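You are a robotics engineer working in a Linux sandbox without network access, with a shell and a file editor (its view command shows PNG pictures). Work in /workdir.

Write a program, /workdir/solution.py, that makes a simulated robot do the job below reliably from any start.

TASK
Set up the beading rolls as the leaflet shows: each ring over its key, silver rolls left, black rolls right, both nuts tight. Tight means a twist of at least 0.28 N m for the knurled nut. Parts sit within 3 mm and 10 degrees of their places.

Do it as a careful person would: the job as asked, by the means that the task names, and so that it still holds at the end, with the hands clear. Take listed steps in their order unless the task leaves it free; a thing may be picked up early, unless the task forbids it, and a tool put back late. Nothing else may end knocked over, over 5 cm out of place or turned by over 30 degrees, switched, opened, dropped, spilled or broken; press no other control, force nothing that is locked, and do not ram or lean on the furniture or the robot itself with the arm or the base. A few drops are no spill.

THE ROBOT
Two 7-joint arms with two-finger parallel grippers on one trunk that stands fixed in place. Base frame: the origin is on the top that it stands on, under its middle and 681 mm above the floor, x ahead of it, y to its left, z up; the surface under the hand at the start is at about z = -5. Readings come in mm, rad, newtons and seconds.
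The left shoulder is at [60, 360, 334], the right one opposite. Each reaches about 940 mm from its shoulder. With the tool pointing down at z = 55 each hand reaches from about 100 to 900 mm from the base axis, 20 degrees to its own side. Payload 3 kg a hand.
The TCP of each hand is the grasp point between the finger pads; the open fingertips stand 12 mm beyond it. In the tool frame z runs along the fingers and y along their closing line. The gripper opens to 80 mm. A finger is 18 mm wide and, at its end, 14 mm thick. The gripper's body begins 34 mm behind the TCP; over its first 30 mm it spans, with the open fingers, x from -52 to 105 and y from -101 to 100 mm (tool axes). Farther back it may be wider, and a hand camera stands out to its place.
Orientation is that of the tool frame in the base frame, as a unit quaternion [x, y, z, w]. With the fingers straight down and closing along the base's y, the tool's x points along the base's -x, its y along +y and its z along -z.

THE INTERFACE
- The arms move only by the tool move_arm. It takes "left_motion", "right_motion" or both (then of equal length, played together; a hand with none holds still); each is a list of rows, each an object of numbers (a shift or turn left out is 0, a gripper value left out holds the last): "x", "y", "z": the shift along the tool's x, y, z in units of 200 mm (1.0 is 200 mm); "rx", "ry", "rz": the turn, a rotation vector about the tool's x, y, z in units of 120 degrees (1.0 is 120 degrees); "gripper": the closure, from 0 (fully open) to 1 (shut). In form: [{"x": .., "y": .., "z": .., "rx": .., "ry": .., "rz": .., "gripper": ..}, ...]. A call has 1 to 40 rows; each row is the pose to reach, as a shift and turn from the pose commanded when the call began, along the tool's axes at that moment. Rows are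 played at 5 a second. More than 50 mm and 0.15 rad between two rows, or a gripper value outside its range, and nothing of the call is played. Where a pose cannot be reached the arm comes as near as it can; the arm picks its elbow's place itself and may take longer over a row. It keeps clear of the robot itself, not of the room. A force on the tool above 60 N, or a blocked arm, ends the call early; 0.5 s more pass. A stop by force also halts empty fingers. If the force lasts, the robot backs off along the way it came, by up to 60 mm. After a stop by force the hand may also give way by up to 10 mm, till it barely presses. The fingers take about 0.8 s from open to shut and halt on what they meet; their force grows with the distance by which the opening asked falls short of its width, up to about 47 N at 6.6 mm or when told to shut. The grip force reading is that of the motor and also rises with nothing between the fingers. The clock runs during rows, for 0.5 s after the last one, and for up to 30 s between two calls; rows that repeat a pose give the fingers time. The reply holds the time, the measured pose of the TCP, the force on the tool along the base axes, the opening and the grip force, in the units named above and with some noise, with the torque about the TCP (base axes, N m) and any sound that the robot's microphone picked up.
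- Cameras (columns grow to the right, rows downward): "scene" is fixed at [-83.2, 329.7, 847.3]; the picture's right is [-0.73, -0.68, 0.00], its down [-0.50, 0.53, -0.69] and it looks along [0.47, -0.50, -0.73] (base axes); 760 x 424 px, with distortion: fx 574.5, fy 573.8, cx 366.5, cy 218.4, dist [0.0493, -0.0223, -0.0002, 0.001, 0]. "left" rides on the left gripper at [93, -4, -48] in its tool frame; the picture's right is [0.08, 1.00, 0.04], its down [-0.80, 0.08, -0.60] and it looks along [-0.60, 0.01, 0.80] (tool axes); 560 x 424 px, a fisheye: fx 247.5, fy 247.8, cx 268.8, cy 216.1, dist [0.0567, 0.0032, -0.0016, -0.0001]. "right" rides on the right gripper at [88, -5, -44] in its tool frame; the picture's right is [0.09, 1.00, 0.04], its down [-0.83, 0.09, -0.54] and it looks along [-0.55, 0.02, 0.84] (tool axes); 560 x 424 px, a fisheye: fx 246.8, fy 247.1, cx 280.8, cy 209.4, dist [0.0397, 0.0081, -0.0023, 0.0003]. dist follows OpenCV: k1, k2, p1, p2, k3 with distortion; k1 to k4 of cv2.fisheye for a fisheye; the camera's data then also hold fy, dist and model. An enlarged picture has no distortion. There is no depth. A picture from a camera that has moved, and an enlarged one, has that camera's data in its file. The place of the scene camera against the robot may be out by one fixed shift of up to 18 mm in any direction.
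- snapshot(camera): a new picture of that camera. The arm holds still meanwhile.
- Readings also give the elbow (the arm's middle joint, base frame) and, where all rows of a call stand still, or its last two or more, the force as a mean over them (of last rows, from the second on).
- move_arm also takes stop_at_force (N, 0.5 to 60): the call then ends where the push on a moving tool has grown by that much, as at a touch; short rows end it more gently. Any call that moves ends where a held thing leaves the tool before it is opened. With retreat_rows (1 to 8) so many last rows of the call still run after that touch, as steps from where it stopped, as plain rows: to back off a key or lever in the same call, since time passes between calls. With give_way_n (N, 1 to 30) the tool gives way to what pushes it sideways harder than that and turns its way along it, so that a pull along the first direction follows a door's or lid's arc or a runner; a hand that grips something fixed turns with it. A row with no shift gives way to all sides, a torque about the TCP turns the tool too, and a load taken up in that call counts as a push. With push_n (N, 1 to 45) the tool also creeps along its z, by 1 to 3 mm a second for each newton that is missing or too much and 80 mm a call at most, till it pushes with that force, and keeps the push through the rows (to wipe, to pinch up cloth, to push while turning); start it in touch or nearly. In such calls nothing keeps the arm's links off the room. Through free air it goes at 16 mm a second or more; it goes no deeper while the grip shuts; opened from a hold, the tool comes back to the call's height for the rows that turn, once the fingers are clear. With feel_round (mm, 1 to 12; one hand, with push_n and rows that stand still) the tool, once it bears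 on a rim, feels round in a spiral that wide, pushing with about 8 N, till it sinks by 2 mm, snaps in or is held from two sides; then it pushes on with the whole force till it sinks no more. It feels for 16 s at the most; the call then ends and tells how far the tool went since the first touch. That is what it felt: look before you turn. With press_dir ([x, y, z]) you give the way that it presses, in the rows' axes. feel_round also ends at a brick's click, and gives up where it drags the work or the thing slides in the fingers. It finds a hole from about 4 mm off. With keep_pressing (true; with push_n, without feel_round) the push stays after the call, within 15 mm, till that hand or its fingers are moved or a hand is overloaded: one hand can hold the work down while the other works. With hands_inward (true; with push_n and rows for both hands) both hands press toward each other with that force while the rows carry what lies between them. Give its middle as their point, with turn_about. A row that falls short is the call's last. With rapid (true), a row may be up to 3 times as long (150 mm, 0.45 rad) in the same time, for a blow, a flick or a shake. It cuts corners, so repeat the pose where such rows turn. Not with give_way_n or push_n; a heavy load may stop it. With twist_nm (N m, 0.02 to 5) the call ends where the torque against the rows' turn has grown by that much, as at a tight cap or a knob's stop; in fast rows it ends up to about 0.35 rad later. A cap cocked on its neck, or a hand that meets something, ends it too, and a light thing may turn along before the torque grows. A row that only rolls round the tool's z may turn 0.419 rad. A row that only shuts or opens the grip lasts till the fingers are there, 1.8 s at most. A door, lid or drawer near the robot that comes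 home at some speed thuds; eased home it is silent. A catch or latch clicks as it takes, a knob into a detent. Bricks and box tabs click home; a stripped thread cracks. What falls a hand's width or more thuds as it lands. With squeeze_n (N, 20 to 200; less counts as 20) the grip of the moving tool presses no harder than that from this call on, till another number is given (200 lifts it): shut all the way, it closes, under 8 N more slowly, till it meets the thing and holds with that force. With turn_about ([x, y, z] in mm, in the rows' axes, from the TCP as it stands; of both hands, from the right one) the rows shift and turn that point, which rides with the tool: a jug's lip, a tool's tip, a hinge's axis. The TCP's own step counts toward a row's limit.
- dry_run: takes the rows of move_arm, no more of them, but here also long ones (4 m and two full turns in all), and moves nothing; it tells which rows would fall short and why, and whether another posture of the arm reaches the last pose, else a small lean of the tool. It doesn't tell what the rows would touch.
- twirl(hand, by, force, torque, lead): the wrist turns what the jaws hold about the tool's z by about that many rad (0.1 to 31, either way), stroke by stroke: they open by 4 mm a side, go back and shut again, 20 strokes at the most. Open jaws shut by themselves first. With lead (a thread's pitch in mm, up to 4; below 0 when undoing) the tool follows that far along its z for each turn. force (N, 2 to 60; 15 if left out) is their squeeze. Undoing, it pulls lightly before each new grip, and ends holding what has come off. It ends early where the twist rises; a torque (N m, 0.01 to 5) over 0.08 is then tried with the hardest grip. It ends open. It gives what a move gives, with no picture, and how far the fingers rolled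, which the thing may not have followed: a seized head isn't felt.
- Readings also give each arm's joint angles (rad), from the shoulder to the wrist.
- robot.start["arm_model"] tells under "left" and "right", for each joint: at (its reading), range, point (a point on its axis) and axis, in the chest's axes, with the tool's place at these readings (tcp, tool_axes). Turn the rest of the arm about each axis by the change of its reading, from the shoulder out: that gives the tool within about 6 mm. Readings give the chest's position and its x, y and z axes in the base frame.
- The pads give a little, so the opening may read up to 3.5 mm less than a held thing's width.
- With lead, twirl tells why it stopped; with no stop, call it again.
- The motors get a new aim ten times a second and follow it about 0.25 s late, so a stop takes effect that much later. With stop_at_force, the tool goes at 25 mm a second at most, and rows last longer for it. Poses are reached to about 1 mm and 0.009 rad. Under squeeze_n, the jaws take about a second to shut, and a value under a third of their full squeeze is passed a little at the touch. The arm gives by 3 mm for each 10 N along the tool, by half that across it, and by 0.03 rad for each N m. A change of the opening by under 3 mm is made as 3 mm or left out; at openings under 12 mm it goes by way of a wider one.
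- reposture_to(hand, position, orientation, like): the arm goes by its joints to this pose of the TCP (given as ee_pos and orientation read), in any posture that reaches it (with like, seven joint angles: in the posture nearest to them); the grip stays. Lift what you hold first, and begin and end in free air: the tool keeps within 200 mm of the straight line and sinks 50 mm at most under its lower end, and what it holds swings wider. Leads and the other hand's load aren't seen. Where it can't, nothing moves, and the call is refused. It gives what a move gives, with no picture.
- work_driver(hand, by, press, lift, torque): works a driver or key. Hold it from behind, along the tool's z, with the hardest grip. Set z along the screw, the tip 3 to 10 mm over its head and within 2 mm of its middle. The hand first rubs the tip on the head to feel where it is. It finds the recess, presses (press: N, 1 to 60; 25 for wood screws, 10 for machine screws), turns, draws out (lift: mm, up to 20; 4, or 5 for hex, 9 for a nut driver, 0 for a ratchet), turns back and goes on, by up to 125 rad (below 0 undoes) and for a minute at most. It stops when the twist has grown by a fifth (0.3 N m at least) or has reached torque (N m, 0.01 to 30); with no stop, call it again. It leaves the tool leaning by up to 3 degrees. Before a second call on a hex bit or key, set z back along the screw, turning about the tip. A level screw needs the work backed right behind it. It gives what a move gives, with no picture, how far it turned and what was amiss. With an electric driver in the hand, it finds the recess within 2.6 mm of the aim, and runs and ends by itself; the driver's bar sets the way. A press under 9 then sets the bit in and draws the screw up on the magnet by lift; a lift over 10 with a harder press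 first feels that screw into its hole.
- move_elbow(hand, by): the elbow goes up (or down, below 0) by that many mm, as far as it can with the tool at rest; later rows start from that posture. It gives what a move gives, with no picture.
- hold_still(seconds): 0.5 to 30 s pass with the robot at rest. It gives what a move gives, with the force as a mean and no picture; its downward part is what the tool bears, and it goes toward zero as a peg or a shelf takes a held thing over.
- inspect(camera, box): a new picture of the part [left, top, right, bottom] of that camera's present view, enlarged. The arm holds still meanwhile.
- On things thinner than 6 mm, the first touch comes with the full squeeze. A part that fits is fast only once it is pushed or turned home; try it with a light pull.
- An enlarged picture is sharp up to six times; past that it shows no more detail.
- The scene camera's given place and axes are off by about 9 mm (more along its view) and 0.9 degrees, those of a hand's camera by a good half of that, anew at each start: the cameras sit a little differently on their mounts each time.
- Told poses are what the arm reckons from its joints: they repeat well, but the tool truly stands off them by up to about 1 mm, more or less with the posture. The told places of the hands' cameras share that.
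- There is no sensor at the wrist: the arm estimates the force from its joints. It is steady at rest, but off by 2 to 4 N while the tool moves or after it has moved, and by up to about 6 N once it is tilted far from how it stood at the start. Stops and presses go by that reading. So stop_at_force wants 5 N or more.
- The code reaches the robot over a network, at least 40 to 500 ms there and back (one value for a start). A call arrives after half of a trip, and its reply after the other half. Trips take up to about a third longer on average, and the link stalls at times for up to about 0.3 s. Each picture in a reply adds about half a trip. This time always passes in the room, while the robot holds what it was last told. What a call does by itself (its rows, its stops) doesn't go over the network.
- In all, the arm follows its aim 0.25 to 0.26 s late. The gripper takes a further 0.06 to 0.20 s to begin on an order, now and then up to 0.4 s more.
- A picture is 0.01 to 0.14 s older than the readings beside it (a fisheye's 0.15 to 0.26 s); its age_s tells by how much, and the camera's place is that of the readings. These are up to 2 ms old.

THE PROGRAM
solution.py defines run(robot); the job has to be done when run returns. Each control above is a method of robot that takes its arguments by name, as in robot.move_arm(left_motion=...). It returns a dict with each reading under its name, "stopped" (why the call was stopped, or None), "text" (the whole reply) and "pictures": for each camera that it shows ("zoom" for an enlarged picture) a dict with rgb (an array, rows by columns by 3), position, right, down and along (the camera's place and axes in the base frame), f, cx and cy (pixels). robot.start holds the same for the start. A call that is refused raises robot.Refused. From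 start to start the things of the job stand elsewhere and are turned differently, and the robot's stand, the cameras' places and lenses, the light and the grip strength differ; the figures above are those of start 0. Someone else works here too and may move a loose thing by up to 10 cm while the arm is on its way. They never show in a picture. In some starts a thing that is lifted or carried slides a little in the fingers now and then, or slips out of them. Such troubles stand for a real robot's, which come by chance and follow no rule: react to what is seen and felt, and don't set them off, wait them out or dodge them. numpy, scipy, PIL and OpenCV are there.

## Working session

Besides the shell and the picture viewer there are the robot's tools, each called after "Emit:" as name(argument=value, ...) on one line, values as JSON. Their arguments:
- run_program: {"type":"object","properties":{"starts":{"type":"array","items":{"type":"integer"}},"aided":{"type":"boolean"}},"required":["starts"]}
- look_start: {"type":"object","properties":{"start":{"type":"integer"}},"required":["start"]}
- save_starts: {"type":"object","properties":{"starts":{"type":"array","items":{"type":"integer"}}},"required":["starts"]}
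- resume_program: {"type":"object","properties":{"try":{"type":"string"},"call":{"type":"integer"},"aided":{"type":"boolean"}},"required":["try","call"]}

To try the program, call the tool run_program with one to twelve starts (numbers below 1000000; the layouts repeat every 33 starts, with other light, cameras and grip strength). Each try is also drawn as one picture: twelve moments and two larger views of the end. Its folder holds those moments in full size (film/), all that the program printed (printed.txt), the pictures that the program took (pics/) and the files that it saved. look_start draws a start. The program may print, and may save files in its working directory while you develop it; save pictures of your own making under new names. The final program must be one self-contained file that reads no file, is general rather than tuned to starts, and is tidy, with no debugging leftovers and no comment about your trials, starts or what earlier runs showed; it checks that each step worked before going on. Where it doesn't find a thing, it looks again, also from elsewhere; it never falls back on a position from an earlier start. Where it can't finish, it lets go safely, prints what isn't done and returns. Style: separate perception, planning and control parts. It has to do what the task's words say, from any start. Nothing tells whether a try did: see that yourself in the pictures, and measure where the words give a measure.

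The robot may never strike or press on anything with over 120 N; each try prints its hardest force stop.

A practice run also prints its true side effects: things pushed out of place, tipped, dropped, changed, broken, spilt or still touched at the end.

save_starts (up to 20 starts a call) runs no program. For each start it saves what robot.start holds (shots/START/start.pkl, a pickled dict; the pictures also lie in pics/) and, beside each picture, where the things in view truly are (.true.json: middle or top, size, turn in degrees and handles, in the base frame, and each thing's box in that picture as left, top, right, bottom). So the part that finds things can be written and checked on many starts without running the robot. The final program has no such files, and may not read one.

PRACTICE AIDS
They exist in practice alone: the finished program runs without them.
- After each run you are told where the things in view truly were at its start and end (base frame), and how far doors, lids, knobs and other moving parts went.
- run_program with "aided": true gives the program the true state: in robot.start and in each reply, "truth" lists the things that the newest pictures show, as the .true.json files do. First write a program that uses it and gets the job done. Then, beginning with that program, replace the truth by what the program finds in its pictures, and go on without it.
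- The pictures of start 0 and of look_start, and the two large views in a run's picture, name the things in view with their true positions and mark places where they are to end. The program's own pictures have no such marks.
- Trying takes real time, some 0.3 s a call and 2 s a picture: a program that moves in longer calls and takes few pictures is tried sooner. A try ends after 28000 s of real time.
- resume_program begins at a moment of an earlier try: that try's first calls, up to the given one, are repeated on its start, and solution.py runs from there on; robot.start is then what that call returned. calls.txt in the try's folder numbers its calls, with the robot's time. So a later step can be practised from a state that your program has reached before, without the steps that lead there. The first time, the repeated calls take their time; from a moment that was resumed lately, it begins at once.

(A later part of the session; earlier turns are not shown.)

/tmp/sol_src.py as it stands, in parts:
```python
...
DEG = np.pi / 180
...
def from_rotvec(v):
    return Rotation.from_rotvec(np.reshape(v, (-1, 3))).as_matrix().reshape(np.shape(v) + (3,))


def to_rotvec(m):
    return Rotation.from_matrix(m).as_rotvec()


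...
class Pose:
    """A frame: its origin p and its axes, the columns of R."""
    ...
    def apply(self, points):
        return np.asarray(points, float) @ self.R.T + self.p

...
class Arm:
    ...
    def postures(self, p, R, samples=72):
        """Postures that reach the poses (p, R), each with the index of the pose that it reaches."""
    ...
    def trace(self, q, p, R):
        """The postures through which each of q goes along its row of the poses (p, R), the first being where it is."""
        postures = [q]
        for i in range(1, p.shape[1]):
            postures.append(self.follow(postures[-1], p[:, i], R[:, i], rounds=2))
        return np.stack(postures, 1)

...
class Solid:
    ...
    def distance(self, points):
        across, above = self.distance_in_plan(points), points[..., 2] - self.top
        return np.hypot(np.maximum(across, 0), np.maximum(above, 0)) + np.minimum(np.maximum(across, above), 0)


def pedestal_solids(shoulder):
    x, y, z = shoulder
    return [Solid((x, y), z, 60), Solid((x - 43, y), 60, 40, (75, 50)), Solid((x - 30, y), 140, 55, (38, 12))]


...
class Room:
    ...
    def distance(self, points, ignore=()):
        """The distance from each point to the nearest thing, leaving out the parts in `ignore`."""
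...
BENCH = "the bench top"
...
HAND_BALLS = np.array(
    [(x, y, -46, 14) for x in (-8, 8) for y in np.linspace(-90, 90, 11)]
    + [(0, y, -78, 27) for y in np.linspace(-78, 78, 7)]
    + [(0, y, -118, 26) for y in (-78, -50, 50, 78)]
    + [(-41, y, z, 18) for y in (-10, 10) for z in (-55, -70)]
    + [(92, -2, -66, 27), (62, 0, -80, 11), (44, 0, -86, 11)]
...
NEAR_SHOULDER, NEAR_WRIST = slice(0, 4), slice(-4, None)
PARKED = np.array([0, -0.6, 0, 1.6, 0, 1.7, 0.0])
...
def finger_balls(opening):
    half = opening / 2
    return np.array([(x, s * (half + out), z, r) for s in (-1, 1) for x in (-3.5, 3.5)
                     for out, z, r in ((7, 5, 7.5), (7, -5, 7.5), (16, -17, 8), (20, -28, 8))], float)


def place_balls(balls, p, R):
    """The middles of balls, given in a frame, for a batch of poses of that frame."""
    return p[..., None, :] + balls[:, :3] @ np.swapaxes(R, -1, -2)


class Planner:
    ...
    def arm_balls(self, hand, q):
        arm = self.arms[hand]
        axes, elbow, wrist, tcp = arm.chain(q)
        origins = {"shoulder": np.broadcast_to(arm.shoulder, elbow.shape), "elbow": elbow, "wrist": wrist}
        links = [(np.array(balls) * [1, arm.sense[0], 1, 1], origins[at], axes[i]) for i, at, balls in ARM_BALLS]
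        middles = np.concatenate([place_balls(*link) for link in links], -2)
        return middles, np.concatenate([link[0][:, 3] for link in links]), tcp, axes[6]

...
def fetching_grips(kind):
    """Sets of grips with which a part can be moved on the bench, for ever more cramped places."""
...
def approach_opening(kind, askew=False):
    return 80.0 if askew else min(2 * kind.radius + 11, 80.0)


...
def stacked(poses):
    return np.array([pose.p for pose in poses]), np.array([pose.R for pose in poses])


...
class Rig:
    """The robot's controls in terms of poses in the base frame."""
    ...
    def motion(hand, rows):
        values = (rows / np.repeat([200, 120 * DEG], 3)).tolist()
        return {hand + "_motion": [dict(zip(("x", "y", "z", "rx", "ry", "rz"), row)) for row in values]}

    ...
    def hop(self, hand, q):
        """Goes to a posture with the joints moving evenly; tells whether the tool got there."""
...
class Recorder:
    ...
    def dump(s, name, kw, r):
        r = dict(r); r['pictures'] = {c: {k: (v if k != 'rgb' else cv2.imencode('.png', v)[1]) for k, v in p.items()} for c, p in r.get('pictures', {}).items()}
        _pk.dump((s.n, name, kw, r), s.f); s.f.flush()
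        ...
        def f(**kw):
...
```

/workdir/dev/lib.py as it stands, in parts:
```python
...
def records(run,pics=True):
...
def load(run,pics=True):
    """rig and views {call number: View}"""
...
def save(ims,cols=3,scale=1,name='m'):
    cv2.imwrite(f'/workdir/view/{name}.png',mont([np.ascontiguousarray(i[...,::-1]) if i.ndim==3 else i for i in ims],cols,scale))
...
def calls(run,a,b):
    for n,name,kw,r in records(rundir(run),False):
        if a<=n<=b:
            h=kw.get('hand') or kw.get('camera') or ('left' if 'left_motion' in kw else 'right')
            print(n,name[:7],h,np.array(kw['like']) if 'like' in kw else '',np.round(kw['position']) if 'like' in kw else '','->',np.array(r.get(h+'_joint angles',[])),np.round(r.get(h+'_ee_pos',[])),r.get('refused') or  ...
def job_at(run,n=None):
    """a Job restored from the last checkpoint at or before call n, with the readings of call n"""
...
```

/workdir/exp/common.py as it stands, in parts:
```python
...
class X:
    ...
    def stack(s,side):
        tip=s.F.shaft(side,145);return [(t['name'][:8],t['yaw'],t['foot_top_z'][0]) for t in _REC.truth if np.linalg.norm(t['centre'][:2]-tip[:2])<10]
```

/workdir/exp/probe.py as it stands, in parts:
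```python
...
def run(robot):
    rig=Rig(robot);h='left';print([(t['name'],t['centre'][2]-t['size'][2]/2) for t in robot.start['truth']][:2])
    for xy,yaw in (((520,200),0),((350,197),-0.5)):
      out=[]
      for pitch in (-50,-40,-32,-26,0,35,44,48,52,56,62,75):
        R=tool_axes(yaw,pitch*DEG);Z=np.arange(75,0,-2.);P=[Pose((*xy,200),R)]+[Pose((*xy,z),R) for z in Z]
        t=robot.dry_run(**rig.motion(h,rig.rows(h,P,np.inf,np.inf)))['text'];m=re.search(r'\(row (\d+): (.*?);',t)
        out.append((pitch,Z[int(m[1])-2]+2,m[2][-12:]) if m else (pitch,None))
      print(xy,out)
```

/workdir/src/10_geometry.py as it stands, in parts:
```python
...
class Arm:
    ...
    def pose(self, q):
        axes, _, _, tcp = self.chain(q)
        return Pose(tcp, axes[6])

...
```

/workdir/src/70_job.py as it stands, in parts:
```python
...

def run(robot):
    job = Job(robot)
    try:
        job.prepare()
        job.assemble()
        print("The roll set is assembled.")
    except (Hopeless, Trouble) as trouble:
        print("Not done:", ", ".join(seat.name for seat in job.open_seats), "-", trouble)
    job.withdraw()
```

```bash
cd /workdir && cat dev/p2.py; sed -n 60,180p src/10_geometry.py; cat src/12_solid.py | tail -18; grep -E "approach" runs/030_start34/log.txt | awk '{n=substr($1,2)+0} n>=240' | sed -E 's/ +/ /g' | head -12; grep -m2 "it does with" runs/030_start34/log.txt | cut -c1-400
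```

```text
exec(open('/workdir/dev/lib.py').read())
def fake(s):
    R=_R();R.start=pickle.load(open(f'/workdir/shots/{s}/start.pkl','rb'));job=Job(R);r=job.room;T=truth(s);K={k.name:k for k in KINDS}
    H=np.full(r.cells.shape[:2],-1.);G=r.cells[:,:,0];r.walls=[(np.array([1.,0,0]),900.)]
    for t in T:
        c=np.array(t['centre']);z=np.array(t['size']);y=t['yaw']*DEG
        if t['name'] in K:
            k=K[t['name']];k=k.sized(Fixture(Pose(),z[1]/2/k.radius,z[2]/k.height));r.bench_z=c[2]-z[2]/2
            if all(np.linalg.norm(p.pose.p[:2]-c[:2])>20 for p in r.loose): r.loose.append(Part(k,Pose(c+UP*z[2]/2,rot_z(y))))
        else:
            m=Solid(c[:2],0,0,z[:2]/2,y).distance_in_plan(G)<4;h=np.full(H.shape,c[2]+z[2]/2+20)
            if t['name']=='leaflet': u=(G-c)@rot_z(y)[:,1]+z[1]/2;h=np.clip(u*1.6+15,0,320)
            H[m]=np.maximum(H[m],h[m])
    r.heights=H;r.field=ndimage.distance_transform_edt(np.arange(56)*8.>H[...,None]).astype(np.float32)*8
    for h in HANDS: job.mover.planner.resting[h]=job.mover.planner.body_balls(h,PARKED)
    return job
if __name__=='__main__':
  only=sys.argv[1]
  for s in (map(int,sys.argv[2:]) if sys.argv[2:] else range(33)):
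    job=fake(s);r=job.room;N=[k.name for L in LEAFLET_RINGS for k in L]+[BRIDGE.name,NUT.name,GUIDE.name];o=''
    for p in sorted(r.loose,key=lambda p:N.index(p.kind.name)):
        if only=='all' or p.kind.is_bar:
            f=job.grips.fetch(p);c=f[0].cost if f else 99
            if c>6: o+=f' | {p.kind.name} {p.pose.p[:2].round().astype(int)} {p.pose.yaw/DEG:.0f} {c:.1f}'
        r.loose.remove(p)
    if o: print(s,o,flush=True)
    def shifted(self, by):
        return Pose(self.p + by, self.R)

    def raised(self, by):
        return Pose(self.p + by * UP, self.R)

    def toward(self, other, share):
        turn = from_rotvec(share * to_rotvec(self.R.T @ other.R))
        return Pose(self.p + share * (other.p - self.p), self.R @ turn)

    def gap(self, other):
        """The distance and the angle to another pose."""
        return np.linalg.norm(other.p - self.p), np.linalg.norm(to_rotvec(self.R.T @ other.R))

    @property
    def yaw(self):
        return np.arctan2(self.R[1, 0], self.R[0, 0])

    @property
    def tilt(self):
        return np.arccos(np.clip(self.R[2, 2], -1, 1))


def circle(radius, z, angles):
    return np.stack([radius * np.cos(angles), radius * np.sin(angles), np.full(len(angles), float(z))], -1)


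def segment(a, b, count, trim=0.0):
    return np.array(a, float) + np.linspace(trim, 1 - trim, count)[:, None] * np.subtract(b, a)


class Arm:
    """Kinematics of one arm. Its joints turn about z, y, z, y, z, y, z; postures may come in batches."""

    UPPER = np.array([82.5, 0.0, 316.0])
    FORE = np.array([-82.5, 0.0, 384.0])
    WRIST = np.array([-88.0, 0.0, 207.0])
    LEAST_BEND = 0.65

    def __init__(self, model, chest):
        self.shoulder = np.array(model["point"][0]) + [0, 0, chest[2]]
        side = np.sign(model["axis"][0][2])
        self.sense = np.array([side, 1, side, 1, side, 1, side])
        self.low, self.high = np.array(model["range"]).T
        self.low[3] = max(self.low[3], self.LEAST_BEND)

    def chain(self, q):
        """The axes of the seven links, and the places of the elbow, the wrist and the TCP."""
        q = np.asarray(q, float) * self.sense
        axes = [rot_z(q[..., 0])]
        for i in range(1, 7):
            axes.append(axes[-1] @ (rot_y if i % 2 else rot_z)(q[..., i]))
        elbow = self.shoulder + axes[2] @ self.UPPER
        wrist = elbow + axes[3] @ self.FORE
        return axes, elbow, wrist, wrist + axes[5] @ self.WRIST

    def pose(self, q):
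        axes, _, _, tcp = self.chain(q)
        return Pose(tcp, axes[6])

    def slack(self, q):
        """How far the joint that is nearest to an end of its range is from it."""
        return np.minimum(q - self.low, self.high - q).min(-1)

    def postures(self, p, R, samples=72):
        """Postures that reach the poses (p, R), each with the index of the pose that it reaches."""
        last = np.linspace(self.low[6], self.high[6], samples) * self.sense[6]
        hand = R[:, None] @ rot_z(-last)
        span = p[:, None] - hand @ self.WRIST - self.shoulder
        upper, fore = np.linalg.norm(self.UPPER), np.linalg.norm(self.FORE)
        cos_bend = ((span ** 2).sum(-1) - upper ** 2 - fore ** 2) / (2 * upper * fore)
        straight = np.arctan2(self.UPPER[0], self.UPPER[2]) - np.arctan2(self.FORE[0], self.FORE[2])
        bend = straight + np.arccos(np.clip(cos_bend, -1, 1))
        in_fore = rot_y(-bend) @ self.UPPER + self.FORE
        in_hand = np.einsum("nkij,nki->nkj", hand, span)
        sin_roll = -in_hand[..., 1] / in_fore[..., 0]
        index, k = np.nonzero((np.abs(cos_bend) < 0.985) & (np.abs(sin_roll) < 1))
        hand, bend, in_fore, in_hand = hand[index, k], bend[index, k], in_fore[index, k], in_hand[index, k]
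        first_roll = np.arcsin(sin_roll[index, k])
        found = []
        for roll in (first_roll, wrap(np.pi - first_roll)):
            flex = np.arctan2(in_fore[:, 0] * np.cos(roll), in_fore[:, 2]) - np.arctan2(in_hand[:, 0], in_hand[:, 2])
            flex = wrap(flex - 1.3) + 1.3
            m = hand @ rot_y(-flex) @ rot_z(-roll) @ rot_y(-bend)
            for s in (1, -1):
                found.append(np.stack([np.arctan2(s * m[:, 1, 2], s * m[:, 0, 2]),
                                       s * np.arccos(np.clip(m[:, 2, 2], -1, 1)),
                                       np.arctan2(s * m[:, 2, 1], -s * m[:, 2, 0]),
                                       bend, roll, flex, last[k]], -1) * self.sense)
        q, index = np.concatenate(found), np.tile(index, 4)
        inside = self.slack(q) > 0.03
        return q[inside], index[inside]

    def follow(self, q, p, R, rounds=3):
        """The postures in which short straight moves from q to the poses (p, R) end."""
        for _ in range(rounds):
            axes, elbow, wrist, tcp = self.chain(q)
            pivots = [self.shoulder] * 3 + [elbow, wrist, wrist, tcp]
            spin = np.stack([axes[i][..., 1 if i % 2 else 2] for i in range(7)], -2)
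            lever = np.stack([tcp - pivot for pivot in pivots], -2) / 1000
            rates = np.concatenate([np.cross(spin, lever), spin], -1)
            error = np.concatenate([(p - tcp) / 1000, to_rotvec(R @ np.swapaxes(axes[6], -1, -2))], -1)
            normal = np.swapaxes(rates, -1, -2) @ rates + 1e-5 * np.eye(6)
            q = q + self.sense * (rates @ np.linalg.solve(normal, error[..., None]))[..., 0]
        return q

    def trace(self, q, p, R):
        """The postures through which each of q goes along its row of the poses (p, R), the first being where it is."""
        postures = [q]
        for i in range(1, p.shape[1]):
            postures.append(self.follow(postures[-1], p[:, i], R[:, i], rounds=2))
        return np.stack(postures, 1)

    def strain(self, q):
        """A cost that is low for a plain elbow-up posture with all joints well inside their ranges."""
        room = np.maximum(np.minimum(q - self.low, self.high - q), 0)
        twist = 0.35 * q[..., 2] ** 2 + 0.25 * q[..., 4] ** 2 + 0.1 * q[..., 0] ** 2
        flipped_wrist = 20 * np.maximum(np.abs(q[..., 4]) - 1.6, 0) * (q[..., 5] < 0.3)
        return twist + flipped_wrist + 3 * np.exp(-room / 0.12).sum(-1)



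    def distance(self, points):
        across, above = self.distance_in_plan(points), points[..., 2] - self.top
        return np.hypot(np.maximum(across, 0), np.maximum(above, 0)) + np.minimum(np.maximum(across, above), 0)


def pedestal_solids(shoulder):
    x, y, z = shoulder
    return [Solid((x, y), z, 60), Solid((x - 43, y), 60, 40, (75, 50)), Solid((x - 30, y), 140, 55, (38, 12))]


def mount_solid(shoulder):
    return Solid((shoulder[0] - 23, shoulder[1]), 0, 0, (108, 105))


MAST_SOLIDS = [Solid((0, 0), 70, 52), Solid((0, 0), 150, 42, (28, 0)), Solid((-25, 0), 900, 30, (25, 8))]


[257 t399] approach right [ 169.48 -321.3 14.16] cost 9.97 [-1.7 0.77 1.36 2.97 -0.73 1.26 0.75]
[277 t410] approach right [ 170.39 -317.83 21.13] cost 10.13 [-0.79 -0.07 0.97 3. 0.25 1.08 0.27]
[303 t420] approach right [ 174.44 -318.25 21.13] cost 12.83 [-1.09 0.44 1.53 2.97 -0.72 1.28 0.59]
[319 t432] approach right [ 170.39 -317.83 21.13] cost 10.36 [-0.29 -0.04 0.45 3. 0.21 1.07 0.31]
[344 t448] approach right [ 169.93 -324.85 21.13] cost 11.55 [ 1.37 -0.98 -1.8 2.94 -0.84 1.44 0.59]
[359 t456] approach right [ 173.8 -319.65 20.73] cost 32.86 [ 1.05 0.34 -0.91 2.83 -2.66 -0.54 0.1 ]
[359 t456] approach right [ 176.87 -320.93 19.82] cost 33.17 [ 0.63 0.15 -0.68 2.91 -2.72 -0.41 -1.12]
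[359 t456] approach right [ 169.93 -324.85 21.13] cost 10.14 [-1.69 0.5 1.49 2.99 -0.44 1.14 0.24]
[376 t480] approach right [ 170.39 -317.83 21.13] cost 11.68 [ 1.4 -1. -1.8 2.94 -0.84 1.43 1.17]
[400 t494] approach right [ 173.8 -319.65 20.73] cost 34.14 [-2.09 -0.34 2.23 2.83 -2.66 -0.54 0.1 ]
[400 t494] approach right [ 174.45 -322.94 20.73] cost 36.29 [-2.07 -0.34 2.21 2.83 -2.67 -0.54 -1.18]
[400 t494] approach right [ 170.39 -317.83 21.13] cost 11.88 [-1.9 1.58 1.23 2.88 -1.1 1.91 1.45]
[241 t397]     dry_run {'right hand would fall short': "row 14, 15, 16 (row 14: the arm would meet the robot's body; short by 9.0 mm and 0.0 rad; no clear posture reaches the last pose from here; it does with the tool turned by [-0.14, 0.14, 0.175] rad about the base axes)"}
[242 t397]     dry_run {'right hand would fall short': "row 17, 18, 19 (row 17: the arm would meet the robot's body; short by 10.0 mm and 0.0 rad; no clear posture reaches the last pose from here; it does with the tool turned by [-0.14, 0.14, 0.175] rad about the base axes)"}
```

```bash
cd /workdir && cat runs/0{23,25,29,30}_*/log.txt | grep dry_run | sed -E 's/^.*\(row [0-9]+: //; s/short by [0-9.]+ mm and [0-9.]+ rad//; s/\[[^]]*\]/[]/g' | sort | uniq -c | sort -rn | head -12 | cut -c1-260; sed -n 1,58p src/10_geometry.py | grep -A8 "def tool_axes"; cat dev/build.py; ls exp | tr '\n' ' '
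cat > /tmp/a.py <<'EOF'
__name__='x';exec(open('/workdir/dev/p2.py').read())
job=job_at('030_start34');pl=job.mover.planner;r=job.room
p=min((p for p in r.loose if p.kind.name=='short spacer'),key=lambda p:np.linalg.norm(p.pose.p[:2]-[172,-322]))
grips=sum(fetching_grips(p.kind),[]);P,R=stacked([p.pose@g for g in grips])
ped=pedestal_solids(pl.arms['right'].shoulder)
B=place_balls(HAND_BALLS,P,R);gp=np.min([s.distance(B) for s in ped],0)-HAND_BALLS[:,3];gr=(r.distance(B,(BENCH,p))-HAND_BALLS[:,3]).min(1)
fb=finger_balls(approach_opening(p.kind));gf=(r.distance(place_balls(fb,P,R),(BENCH,p))-fb[:,3]).min(1)
ok=(gr>0)&(gf>0)
print(p.pose.p,pl.arms['right'].shoulder,ok.sum(),np.percentile(gp.min(1)[ok],[50,75,90,95,99,100]))
for i in np.argsort(-gp.min(1)*ok)[:12]: print(P[i],R[i][:,2],R[i][:,0],gp[i].min().round(1),HAND_BALLS[gp[i].argmin()],gr[i].round(),gf[i].round())
EOF
python3 /tmp/a.py
```

```text
    157 the arm would meet the robot's body; ; no clear posture reaches the last pose from here; it does with the tool turned by [] rad about the base axes)"}
     63 the arm would meet the robot's body; ; no clear posture reaches the last pose from here)"}
def tool_axes(yaw, pitch=0.0):
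    """Fingers down, camera facing along `yaw`; a positive pitch swings the camera over the fingers."""
    return rot_z(yaw) @ rot_y(np.pi + pitch)


class Pose:
    """A frame: its origin p and its axes, the columns of R."""

    def __init__(self, p=(0, 0, 0), R=None):
import glob,sys
def source(final=False,extra=None):
    out=''
    for f in sorted(glob.glob('/workdir/src/*.py')):
        if final and f.endswith('_dev.py'): continue
        for l in open(f):
            if final and l.rstrip().endswith('#dev'): continue
            out+=l
    if extra: out+='\n'+open(extra).read()
    return out.rstrip()+'\n'
if __name__=='__main__':
    a=sys.argv[1] if len(sys.argv)>1 else None
    s=source(a=='final',a if a and a!='final' else None);compile(s,'solution.py','exec')
    open('/workdir/solution.py','w').write(s);print('built',s.count('\n'),'lines')
closeups.py common.py leaf.py n1.py probe.py ring1.py ring2.py survey.py tip.py [ 172.97 -321.53   14.49] [  60. -360.  334.] 2443 [-38.45 -17.93  -3.45   3.81  14.31  33.28]
[ 173.47 -319.5    21.13] [-0.78  0.05 -0.63] [-0.58  0.32  0.75] 33.3 [ 92.  -2. -66.  27.] 1.0 22.0
[ 170.39 -317.83   21.13] [-0.78  0.05 -0.63] [-0.58  0.32  0.75] 31.3 [ 92.  -2. -66.  27.] 3.0 20.0
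[ 176.63 -320.98   21.4 ] [-0.71  0.01 -0.7 ] [-0.66  0.32  0.68] 26.4 [ 92.  -2. -66.  27.] 3.0 25.0
[ 173.83 -319.59   21.4 ] [-0.7   0.14 -0.7 ] [-0.6   0.43  0.68] 24.7 [  8. -90. -46.  14.] 2.0 20.0
[ 173.48 -319.47   21.4 ] [-0.71  0.01 -0.7 ] [-0.66  0.32  0.68] 24.5 [ 92.  -2. -66.  27.] 3.0 22.0
[ 170.32 -317.95   21.4 ] [-0.71  0.01 -0.7 ] [-0.66  0.32  0.68] 22.6 [ 92.  -2. -66.  27.] 2.0 20.0
[ 176.77 -321.47   21.51] [-0.61  0.07 -0.79] [-0.69  0.44  0.57] 22.3 [ 92.  -2. -66.  27.] 5.0 22.0
[ 170.98 -317.54   21.4 ] [-0.7   0.14 -0.7 ] [-0.6   0.43  0.68] 22.2 [  8. -90. -46.  14.] 5.0 18.0
[ 173.83 -319.57   21.51] [-0.61  0.07 -0.79] [-0.69  0.44  0.57] 21.1 [ 92.  -2. -66.  27.] 8.0 20.0
[ 176.17 -322.94   14.16] [-0.7   0.31 -0.64] [-0.59  0.26  0.77] 21.0 [ 92.  -2. -66.  27.] 3.0 11.0
[ 170.89 -317.68   21.51] [-0.61  0.07 -0.79] [-0.69  0.44  0.57] 19.9 [ 92.  -2. -66.  27.] 10.0 18.0
[ 172.97 -321.53   14.16] [-0.7   0.31 -0.64] [-0.59  0.26  0.77] 18.3 [ 92.  -2. -66.  27.] 5.0 9.0
```

```bash
cd /workdir && cat > /tmp/gen.py <<'EOF'
__name__='x';exec(open('/workdir/dev/p2.py').read())
job=job_at('030_start34');pl=job.mover.planner;r=job.room
p=min((p for p in r.loose if p.kind.name=='short spacer'),key=lambda p:np.linalg.norm(p.pose.p[:2]-[172,-322]))
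grips=sum(fetching_grips(p.kind),[]);rng=np.random.default_rng(1);out=[]
ped=pedestal_solids(pl.arms['right'].shoulder)
for h,N in (('left',170),('right',330)):
    n=0
    while n<N:
        g=grips[rng.integers(len(grips))] if rng.random()<0.8 else grips[rng.integers(180)]
        a=rng.uniform(-30,75)*DEG;d=rng.uniform(112,170)
        pos=p.pose.p if rng.random()<0.3 else np.r_[60+d*np.cos(a),-360+d*np.sin(a),p.pose.p[2]]
        t=Pose(pos)@g
        B=t.apply(HAND_BALLS[:,:3]);gp=(np.min([s.distance(B) for s in ped],0)-HAND_BALLS[:,3]).min()
        if not 0<gp<(48 if h=='left' else 70): continue
        q,ix=pl.arms[h].postures(t.p[None],t.R[None],200)
        q=q[np.abs(q[:,4])<2.0] if len(q) else q
        if len(q)<6: continue
        out.append((h,t.p.round(2).tolist(),to_rotvec(t.R).round(4).tolist()));n+=1
open('/workdir/exp/orc.py','w').write('POSES='+repr(out)+'''
def run(robot):
    import time
    rig=Rig(robot);res=[];t0=time.time()
    for h,p,rv in POSES:
        if h=='left' and not res: rig.hop('right',PARKED)
        if h=='right' and res[-1][0]=='left': rig.hop('left',PARKED)
        rows=rig.rows(h,[Pose(p,from_rotvec(rv))],np.inf,np.inf)
        res.append((h,p,rv,robot.dry_run(**rig.motion(h,rows))['text']))
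        if time.time()-t0>900: break
    _pk.dump(res,open('orc.pkl','wb'));print(len(res),time.time()-t0)
''')
EOF
python3 /tmp/gen.py && python3 dev/build.py exp/orc.py
```

```text
built 2927 lines
```

Emit:
run_program(starts=[34], aided=true)

```text
start 34: the program ran to its end; ended at 36 s after 502 calls; force stops 0; side effects: none; picture: runs/031_start34/film.png
truly, at the start (base frame, mm): long spacer middle [174.0, 33.0, 11.0], turned -126.0 degrees; triple ridged roll middle [389.0, -437.0, 11.0], turned 152.0 degrees; short spacer middle [323.0, 94.0, 6.0], turned 168.0 degrees; twin ridged roll middle [323.0, -23.0, 14.0], turned 74.0 degrees; brass bush middle [497.0, -595.0, 6.0], turned 126.0 degrees; long spacer middle [171.0, -461.0, 11.0], turned -155.0 degrees; triple grooved roll middle [487.0, 28.0, 11.0], turned 39.0 degrees; short spacer middle [172.0, -322.0, 6.0], turned -23.0 degrees; twin grooved roll middle [275.0, -490.0, 14.0], turned -43.0 degrees; brass bush middle [249.0, -43.0, 6.0], turned -24.0 degrees; steady bridge middle [417.0, -663.0, 6.0], turned -1.0 degrees; rim guide middle [425.0, 195.0, 14.0], turned -172.0 degrees; knurled nut middle [120.0, -113.0, 7.0], turned 76.0 degrees; knurled nut middle [366.0, -510.0, 7.0], turned 97.0 degrees; leaflet middle [566.0, -244.0, 143.0], turned -76.0 degrees; cup lid middle [402.0, 355.0, 10.0], turned 44.0 degrees
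truly, at the end (base frame, mm): long spacer middle [174.0, 33.0, 11.0], turned -126.0 degrees; triple ridged roll middle [389.0, -437.0, 11.0], turned 152.0 degrees; short spacer middle [323.0, 94.0, 6.0], turned 168.0 degrees; twin ridged roll middle [323.0, -23.0, 14.0], turned 74.0 degrees; brass bush middle [497.0, -595.0, 6.0], turned 126.0 degrees; long spacer middle [171.0, -461.0, 11.0], turned -155.0 degrees; triple grooved roll middle [487.0, 28.0, 11.0], turned 39.0 degrees; short spacer middle [172.0, -322.0, 6.0], turned -23.0 degrees; twin grooved roll middle [275.0, -490.0, 14.0], turned -43.0 degrees; brass bush middle [249.0, -43.0, 6.0], turned -24.0 degrees; steady bridge middle [417.0, -663.0, 6.0], turned -1.0 degrees; rim guide middle [425.0, 195.0, 14.0], turned -172.0 degrees; knurled nut middle [120.0, -113.0, 7.0], turned 76.0 degrees; knurled nut middle [366.0, -510.0, 7.0], turned 97.0 degrees
500 125.68714237213135
```

```bash
cd /workdir && python3 dev/build.py >/dev/null; cat > /tmp/an.py <<'EOF'
__name__='x';exec(open('/workdir/dev/p2.py').read())
import re,collections
job=job_at('030_start34');pl=job.mover.planner;r=job.room
res=pickle.load(open('/workdir/runs/031_start34/orc.pkl','rb'))
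C=collections.Counter((h,re.sub(r'[-\d.]+,? ?','',t)[:230]) for h,p,rv,t in res)
for k,v in C.most_common(14): print(v,k)
EOF
python3 /tmp/an.py
```

```text
130 ('right', "right hand would fall short: row (row : the arm would meet the robot's body; short by mm and rad; no clear posture reaches the last pose from here; it does with the tool turned by [] rad about the base axes)")
91 ('left', "left hand would fall short: row (row : the arm would meet the robot's body; short by mm and rad; no clear posture reaches the last pose from here; it does with the tool turned by [] rad about the base axes)")
74 ('right', 'every row is in reach')
50 ('right', 'right hand would fall short: row (row : joint at its end (is at the shoulder); short by mm and rad; no clear posture reaches the last pose from here; it does with the tool turned by [] rad about the base axes)')
41 ('left', 'every row is in reach')
33 ('right', 'right hand would fall short: row (row : joint at its end (is at the shoulder); short by mm and rad; another posture of the arm reaches the last pose)')
29 ('left', "left hand would fall short: row (row : the arm would meet the robot's body; short by mm and rad; no clear posture reaches the last pose from here)")
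24 ('right', "right hand would fall short: row (row : the arm would meet the robot's body; short by mm and rad; another posture of the arm reaches the last pose)")
16 ('right', "right hand would fall short: row (row : the arm would meet the robot's body; short by mm and rad; no clear posture reaches the last pose from here)")
4 ('left', 'left hand would fall short: row (row : the arm would meet the other arm; short by mm and rad; no clear posture reaches the last pose from here; it does with the tool turned by [] rad about the base axes)')
4 ('left', "left hand would fall short: row (row : the arm would meet the robot's body; short by mm and rad; another posture of the arm reaches the last pose)")
3 ('right', 'right hand would fall short: row (row : joint at its end (is at the shoulder); short by mm and rad; no clear posture reaches the last pose from here)')
1 ('left', 'left hand would fall short: row (row : joint at its end (is at the shoulder); short by mm and rad; no clear posture reaches the last pose from here; it does with the tool turned by [] rad about the base axes)')
```

```bash
cd /workdir && cat > /tmp/an.py <<'EOF'
__name__='x';exec(open('/workdir/dev/p2.py').read())
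import re,collections
job=job_at('030_start34');pl=job.mover.planner;r=job.room
res=pickle.load(open('/workdir/runs/031_start34/orc.pkl','rb'))
ped=pedestal_solids(pl.arms['right'].shoulder)
G={'palm':slice(0,22),'mid':slice(22,29),'top':slice(29,33),'box':slice(33,37),'cam':slice(37,40),'l7':slice(40,44)}
rows=[]
for h,p,rv,t in res:
    ok='in reach' in t or 'another posture' in t;T=Pose(p,from_rotvec(rv))
    B=T.apply(HAND_BALLS[:,:3]);g=np.min([s.distance(B) for s in ped],0)-HAND_BALLS[:,3]
    fb=finger_balls(80);gf=(np.min([s.distance(T.apply(fb[:,:3])) for s in ped],0)-fb[:,3]).min()
    q,ix=pl.arms[h].postures(T.p[None],T.R[None],200);q=q[np.abs(q[:,4])<2]
    m,rad,tcp,ax=pl.arm_balls(h,q);gw=(np.min([s.distance(m[:,7:]) for s in ped],0)-rad[7:]).min(1)
    far=np.concatenate([m[:,NEAR_WRIST],place_balls(HAND_BALLS[22:],tcp,ax)],1);fr=np.r_[rad[NEAR_WRIST],HAND_BALLS[22:,3]]
    own=(np.linalg.norm(far[:,:,None]-m[:,None,NEAR_SHOULDER],axis=-1)-fr[:,None]-rad[NEAR_SHOULDER]).min((1,2))
    rows.append([h=='right',ok]+[g[s].min() for s in G.values()]+[gf,gw.max(),own.max()])
A=np.array(rows);N=list(G)+['fing','wrist','own']
for h in (0,1):
    a=A[A[:,0]==h];f=a[:,1]>0;print('right' if h else 'left',f.sum(),len(a))
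    for i,n in enumerate(N): print('  ',n,np.sort(a[f,2+i])[:6].round())
    th=a[f,2:].min(0);un=(~f)&(a[:,2:]>=th).all(1);print('  unexplained',un.sum());print(a[un,2:].round()[:25].astype(int))
    g=a[:,2:8].min(1)
    for lo in range(0,70,5): m=(g>=lo)&(g<lo+5);print(lo,f[m].sum(),m.sum(),end=' | ')
    print()
EOF
python3 /tmp/an.py
```

```text
left 45 170
   palm [10. 10. 12. 18. 20. 27.]
   mid [18. 19. 24. 33. 37. 37.]
   top [46. 49. 51. 57. 58. 65.]
   box [ 5.  6.  9. 12. 13. 13.]
   cam [26. 27. 28. 28. 28. 29.]
   l7 [42. 43. 45. 46. 47. 54.]
   fing [10. 18. 21. 24. 25. 28.]
   wrist [-2. 48. 56. 60. 66. 76.]
   own [336. 342. 347. 351. 352. 352.]
  unexplained 21
[[ 39  55  84  23 111  64  27  73 459]
 [ 34  56  88 100  38 102  28  88 462]
 [ 57  74 113  91  27  97  27 137 446]
 [ 46  54  75  28 125  63  51  61 454]
 [ 36  48  82  18 106  67  23 134 406]
 [ 27  40  76   8  95  57  31 132 361]
 [ 12  26  60  20 107  56  18  15 463]
 [ 59  73 105 112  28 106  43 134 427]
 [ 41  53  78  18 109  62  28  86 444]
 [ 48  58  80  22 115  61  40  70 451]
 [ 23  35  68  12  99  53  15 108 419]
 [ 34  45  76  11 103  53  28  90 433]
 [ 19  40  78  89  80 104  29 108 421]
 [ 26  34  48  13 100  50  18 104 420]
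 [ 29  45  64  14 103  50  20  62 451]
 [ 24  34  65  16 106  54  20  39 464]
 [ 34  45  76  11 103  53  28  90 433]
 [ 32  45  79  15 103  64  20 131 405]
 [ 18  38  64  79  32  81  11 135 412]
 [ 36  50  70  16 107  49  31  53 457]
 [ 27  41  59 100  57  93  32  31 463]]
0 1 37 | 5 3 33 | 10 5 31 | 15 4 21 | 20 3 13 | 25 10 15 | 30 11 12 | 35 5 5 | 40 1 1 | 45 2 2 | 50 0 0 | 55 0 0 | 60 0 0 | 65 0 0 | 
right 131 330
   palm [ 4.  8. 11. 16. 16. 17.]
   mid [21. 22. 24. 24. 28. 29.]
   top [42. 45. 46. 47. 49. 50.]
   box [ 9. 10. 13. 15. 16. 19.]
   cam [14. 19. 21. 22. 28. 33.]
   l7 [50. 59. 59. 61. 61. 62.]
   fing [12. 15. 17. 17. 18. 18.]
   wrist [11. 13. 14. 16. 17. 19.]
   own [-28. -23. -21. -19. -19. -18.]
  unexplained 56
[[ 47  63 105  84  21  87  34 142 106]
 [ 31  47  75  94  24  91  24  94 102]
 [ 78  92 123 119  19 108  58 119  88]
 [ 53  59  70  22 119  52  56  84  72]
 [ 64  81 118 101  20 105  41 139 102]
 [ 24  42  74  97  65  97  27 125 119]
 [ 37  48  68  13 104  52  28  98  88]
 [ 41  59  95  83  21  86  20 119  85]
 [ 31  42  75  12 103  54  24  99  96]
 [ 67  82 115 104  16 104  41 135  99]
 [ 22  34  45  22 115  59  38  18  18]
 [ 14  30  51  85  89  97  23 106 101]
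 [ 54  68 104  95  16  88  40 121  96]
 [ 14  32  42  32 104  60  14  97  84]
 [ 50  66 103  87  14  89  24 126  98]
 [ 18  36  49  71  23  65  12 109  92]
 [ 34  45  76  11 103  53  28 100  92]
 [ 12  28  55  97  38  87  33  90 104]
 [ 52  60  77  22 118  55  51  84  92]
 [ 21  35  58  11 103  50  20  95  85]
 [ 45  51  71  14 110  56  50  85  94]
 [ 34  45  76  11 103  53  28 100  92]
 [ 14  31  62  89  27  81  19  92  68]
 [ 58  69  99 105  22  89  48  90  63]
 [ 21  35  54  94  65  92  26  75  55]]
0 1 55 | 5 3 40 | 10 3 57 | 15 11 33 | 20 12 37 | 25 17 22 | 30 19 21 | 35 17 17 | 40 15 15 | 45 6 6 | 50 13 13 | 55 4 4 | 60 7 7 | 65 3 3 | 
```

```bash
cd /workdir && cat > /tmp/an2.py <<'EOF'
__name__='x';exec(open('/workdir/dev/p2.py').read())
from scipy.optimize import minimize
job=job_at('030_start34');pl=job.mover.planner;r=job.room
res=pickle.load(open('/workdir/runs/031_start34/orc.pkl','rb'))
S=pl.arms['right'].shoulder;ped=pedestal_solids(S)
G={'palm':slice(0,22),'mid':slice(22,29),'top':slice(29,33),'box':slice(33,37),'cam':slice(37,40),'l7':slice(40,44),'fing':slice(44,None)}
BB=np.concatenate([HAND_BALLS,finger_balls(80)])
ok=np.array(['in reach' in t or 'another posture' in t for *_,t in res]);B=np.array([Pose(p,from_rotvec(rv)).apply(BB[:,:3]) for h,p,rv,t in res])
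D=np.array([s.distance(B) for s in ped])-BB[:,3];Dg=np.stack([D[...,s].min(-1) for s in G.values()],-1)
def f(x):
    g=(Dg-x[:3,None,None]-x[3:]).min((0,2));return np.log1p(np.exp(-np.clip(np.where(ok,g,-g)/2,-4,30))).sum()+0.003*(x[3:]**2).sum()
best=min((minimize(f,np.r_[np.random.uniform(0,35,3),np.random.normal(0,5,7)],method='Powell') for _ in range(12)),key=lambda o:o.fun);x=best.x
g=(Dg-x[:3,None,None]-x[3:]).min((0,2));print(x[:3],dict(zip(G,x[3:].round())),'wrong',((g>0)!=ok).sum(),np.sort(g[ok])[:8],np.sort(g[~ok])[-8:])
im=np.full((600,1200,3),255,np.uint8)
for i in range(len(res)):
    d=D[0,i];j=d.argmin();b=B[i,j]-S;ang=np.arctan2(b[1],b[0])/DEG;k=[n for n,s in G.items() if j in range(60)[s]][0]
    c=(0,150,0) if ok[i] else (255,0,0)
    cv2.putText(im,k[0],(int(200+ang*3),int(580-d[j]*8)),0,0.45,c,1);cv2.putText(im,k[0],(int(620+B[i,j,2]*2.5),int(580-d[j]*8)),0,0.45,c,1)
for v in range(0,70,10): cv2.line(im,(0,580-v*8),(1200,580-v*8),(200,200,200))
save([im],1)
EOF
python3 /tmp/an2.py
```

```text
[ 39.03 -13.65  31.92] {'palm': np.float64(-2.0), 'mid': np.float64(3.0), 'top': np.float64(8.0), 'box': np.float64(-3.0), 'cam': np.float64(-6.0), 'l7': np.float64(1.0), 'fing': np.float64(2.0)} wrong 15 [-6.87 -5.07 -2.13 -1.97 -0.19 -0.12 -0.04  0.18] [0.1  0.18 0.57 0.64 1.03 1.91 2.15 2.53]
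```

View /workdir/view/m.png

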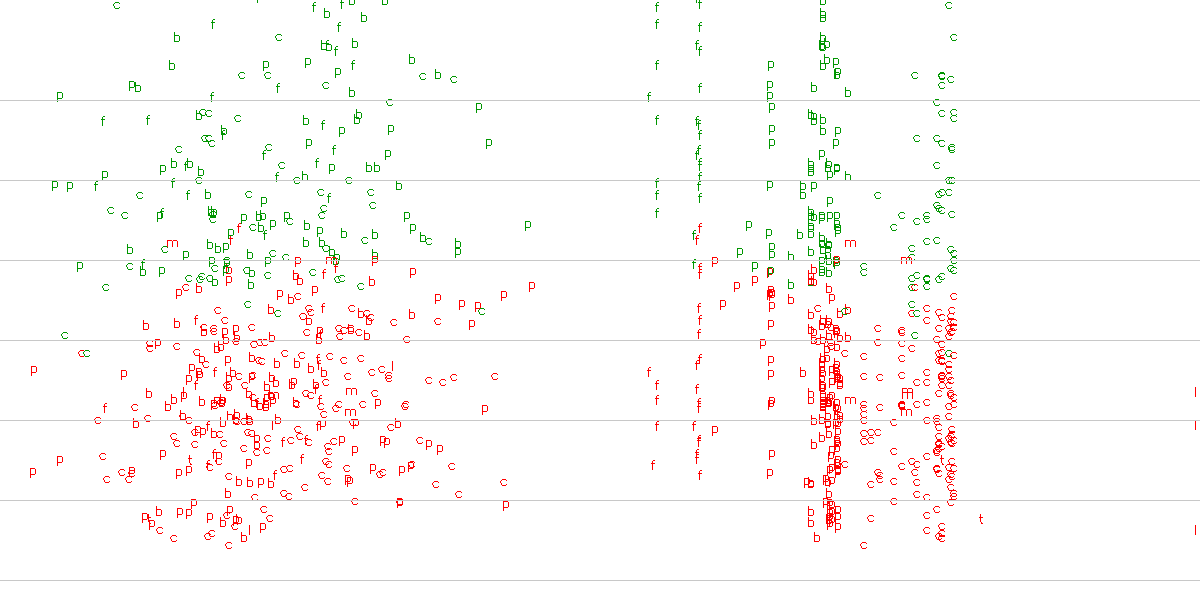

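```bash
cd /workdir && cat > /tmp/an3.py <<'EOF'
__name__='x';exec(open('/workdir/dev/p2.py').read())
job=job_at('030_start34');pl=job.mover.planner
out=[];fails=[]
for run in sorted(glob.glob('/workdir/runs/02[359]_*')+glob.glob('/workdir/runs/030_*')):
    last=None
    for n,name,kw,r in records(run,False):
        if 'left_joint angles' in r and name!='dry_run': last=r
        if name=='dry_run':
            h='left' if 'left_motion' in kw else 'right';arm=pl.arms[h];q=np.array(last[h+'_joint angles']);T=arm.pose(q)
            rows=np.array([[x[k] for k in ('x','y','z','rx','ry','rz')] for x in kw[h+'_motion']])*np.repeat([200,120*DEG],3)
            P=T.apply(rows[:,:3]);R=T.R@from_rotvec(rows[:,3:])
            if np.linalg.norm((P-arm.shoulder)[:,:2],axis=1).min()>330: continue
            Q=arm.trace(q[None],np.r_[[T.p],P][None],np.r_[[T.R],R][None])[0][1:]
            import re;m=re.search(r'row (\d+)',r['text']);k=int(m[1])-1 if m and 'fall short' in r['text'] else len(Q)
            mid,rad,tcp,ax=pl.arm_balls(h,Q);col=pedestal_solids(arm.shoulder)[0]
            w=(col.distance(mid[:,-4:])-rad[-4:]).min(1);hb=(col.distance(place_balls(HAND_BALLS,tcp,ax))-HAND_BALLS[:,3]);hb[:,37]+=6
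            hh=hb[:,:40].min(1);l7=hb[:,40:].min(1)
            if k: out.append((w[:k].min(),hh[:k].min(),l7[:k].min()))
            if k<len(Q): fails.append((w[k],hh[k],l7[k],P[k,2]))
out=np.array(out);fails=np.array(fails);print(len(out),np.sort(out,0)[:14].T.round())
f=fails[fails[:,1]>41];print(len(fails),len(f));print(np.unique(f.round(),axis=0)[:30].T)
EOF
python3 /tmp/an3.py
```

```text
1428 [[ 41.  49.  67.  68.  73.  73.  76.  76.  76.  76.  76.  76.  76.  76.]
 [ 30.  30.  31.  31.  32.  32.  33.  33.  33.  33.  34.  34.  34.  34.]
 [102. 107. 108. 109. 109. 110. 110. 110. 110. 110. 110. 110. 110. 110.]]
220 101
[[ 70.  72.  74.  75.  75.  75.  76.  76.  78.  78.  79.  79.  79.  79.  80.  80.  80.  81.  82.  82.  83.  85.  85.  85.  86.  87.  89.  89.  90.  92.]
 [ 46.  45.  54.  52.  53.  53.  50.  55.  55.  56.  47.  49.  57.  58.  47.  56.  59.  52.  56.  60.  45.  45.  55.  58.  60.  59.  53.  54.  45.  51.]
 [105. 106. 114. 111. 110. 113. 116. 113. 114. 114. 107. 111. 118. 117. 108. 115. 120. 111. 116. 120. 105. 105. 115. 119. 119. 119. 115. 115. 107. 109.]
 [ 91. 124. 123. 124. 146. 122. 118. 119. 118. 122. 123. 123. 150. 120. 125. 120. 139. 121. 124. 120.  91. 136. 120. 122. 121. 120. 120. 119. 125. 122.]]
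```

```bash
cd /workdir && python3 - <<'EOF'
s=open('/tmp/an3.py').read()
a=s.index("            w=(col");
s=s[:a]+'''            B=np.concatenate([mid[:,-4:],place_balls(HAND_BALLS,tcp,ax)],1);rr=np.r_[rad[-4:],HAND_BALLS[:,3]]
            for i in range(min(k+1,len(Q))):
                if (col.distance(B[i])-rr).min()<100: out.append((i<k,(B[i]-arm.shoulder),rr,np.linalg.norm(B[i][:,None]-mid[i,None,:4],axis=-1)-rr[:,None]-rad[:4],Q[i],h))
pickle.dump(out,open('/tmp/o.pkl','wb'))
ok=np.array([o[0] for o in out]);D=np.array([o[3] for o in out])
G={'wrist':slice(0,4),'palm':slice(4,26),'mid':slice(26,33),'top':slice(33,37),'box':slice(37,41),'cam':slice(41,44),'l7':slice(44,48)}
for n,s in G.items(): print(n,'ok min',D[ok][:,s].min((0,1)).round(),'fail pct',np.percentile(D[~ok][:,s].min(1),[10,50],axis=0).round().tolist())
im=np.full((700,900,3),255,np.uint8)
for good,B,rr,d,q,h in sorted(out,key=lambda o:not o[0]):
    rad=np.hypot(*B[:,:2].T);j=(np.hypot(rad,np.maximum(B[:,2],0))-rr).argmin();k=[n for n,s in G.items() if j in range(60)[s]][0]
    cv2.putText(im,k[0],(int((rad[j]-rr[j]-70)*8),int(100-B[j,2]*1.7)),0,0.4,(0,150,0) if good else (255,0,0),1)
for v in range(80,180,10): cv2.line(im,((v-70)*8,0),((v-70)*8,700),(200,200,200));cv2.putText(im,str(v),((v-70)*8,12),0,0.4,(0,0,0))
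for v in range(0,350,50): cv2.putText(im,str(-v),(0,int(100+v*1.7)),0,0.4,(0,0,0))
save([im],1)
'''
open('/tmp/an4.py','w').write(s)
EOF
python3 /tmp/an4.py
```

```text
wrist ok min [ 1. 11. 58. 72.] fail pct [[1.0, 9.0, 58.0, 89.0], [45.0, 142.0, 125.0, 98.0]]
palm ok min [-10.  -6.  16.  83.] fail pct [[97.0, 120.0, 73.0, 177.0], [145.0, 182.0, 111.0, 232.0]]
mid ok min [  9.  12.  32. 103.] fail pct [[87.0, 108.0, 75.0, 177.0], [133.0, 186.0, 121.0, 224.0]]
top ok min [ 34.  39.  55. 137.] fail pct [[88.0, 109.0, 93.0, 182.0], [128.0, 201.0, 144.0, 225.0]]
box ok min [ 24.  65.  83. 141.] fail pct [[158.0, 160.0, 122.0, 255.0], [184.0, 243.0, 172.0, 290.0]]
cam ok min [ 5.  6. -2. 94.] fail pct [[38.0, 50.0, 1.0, 152.0], [54.0, 127.0, 60.0, 165.0]]
l7 ok min [ 49.  63.  80. 169.] fail pct [[97.0, 98.0, 85.0, 206.0], [111.0, 203.0, 146.0, 224.0]]
```

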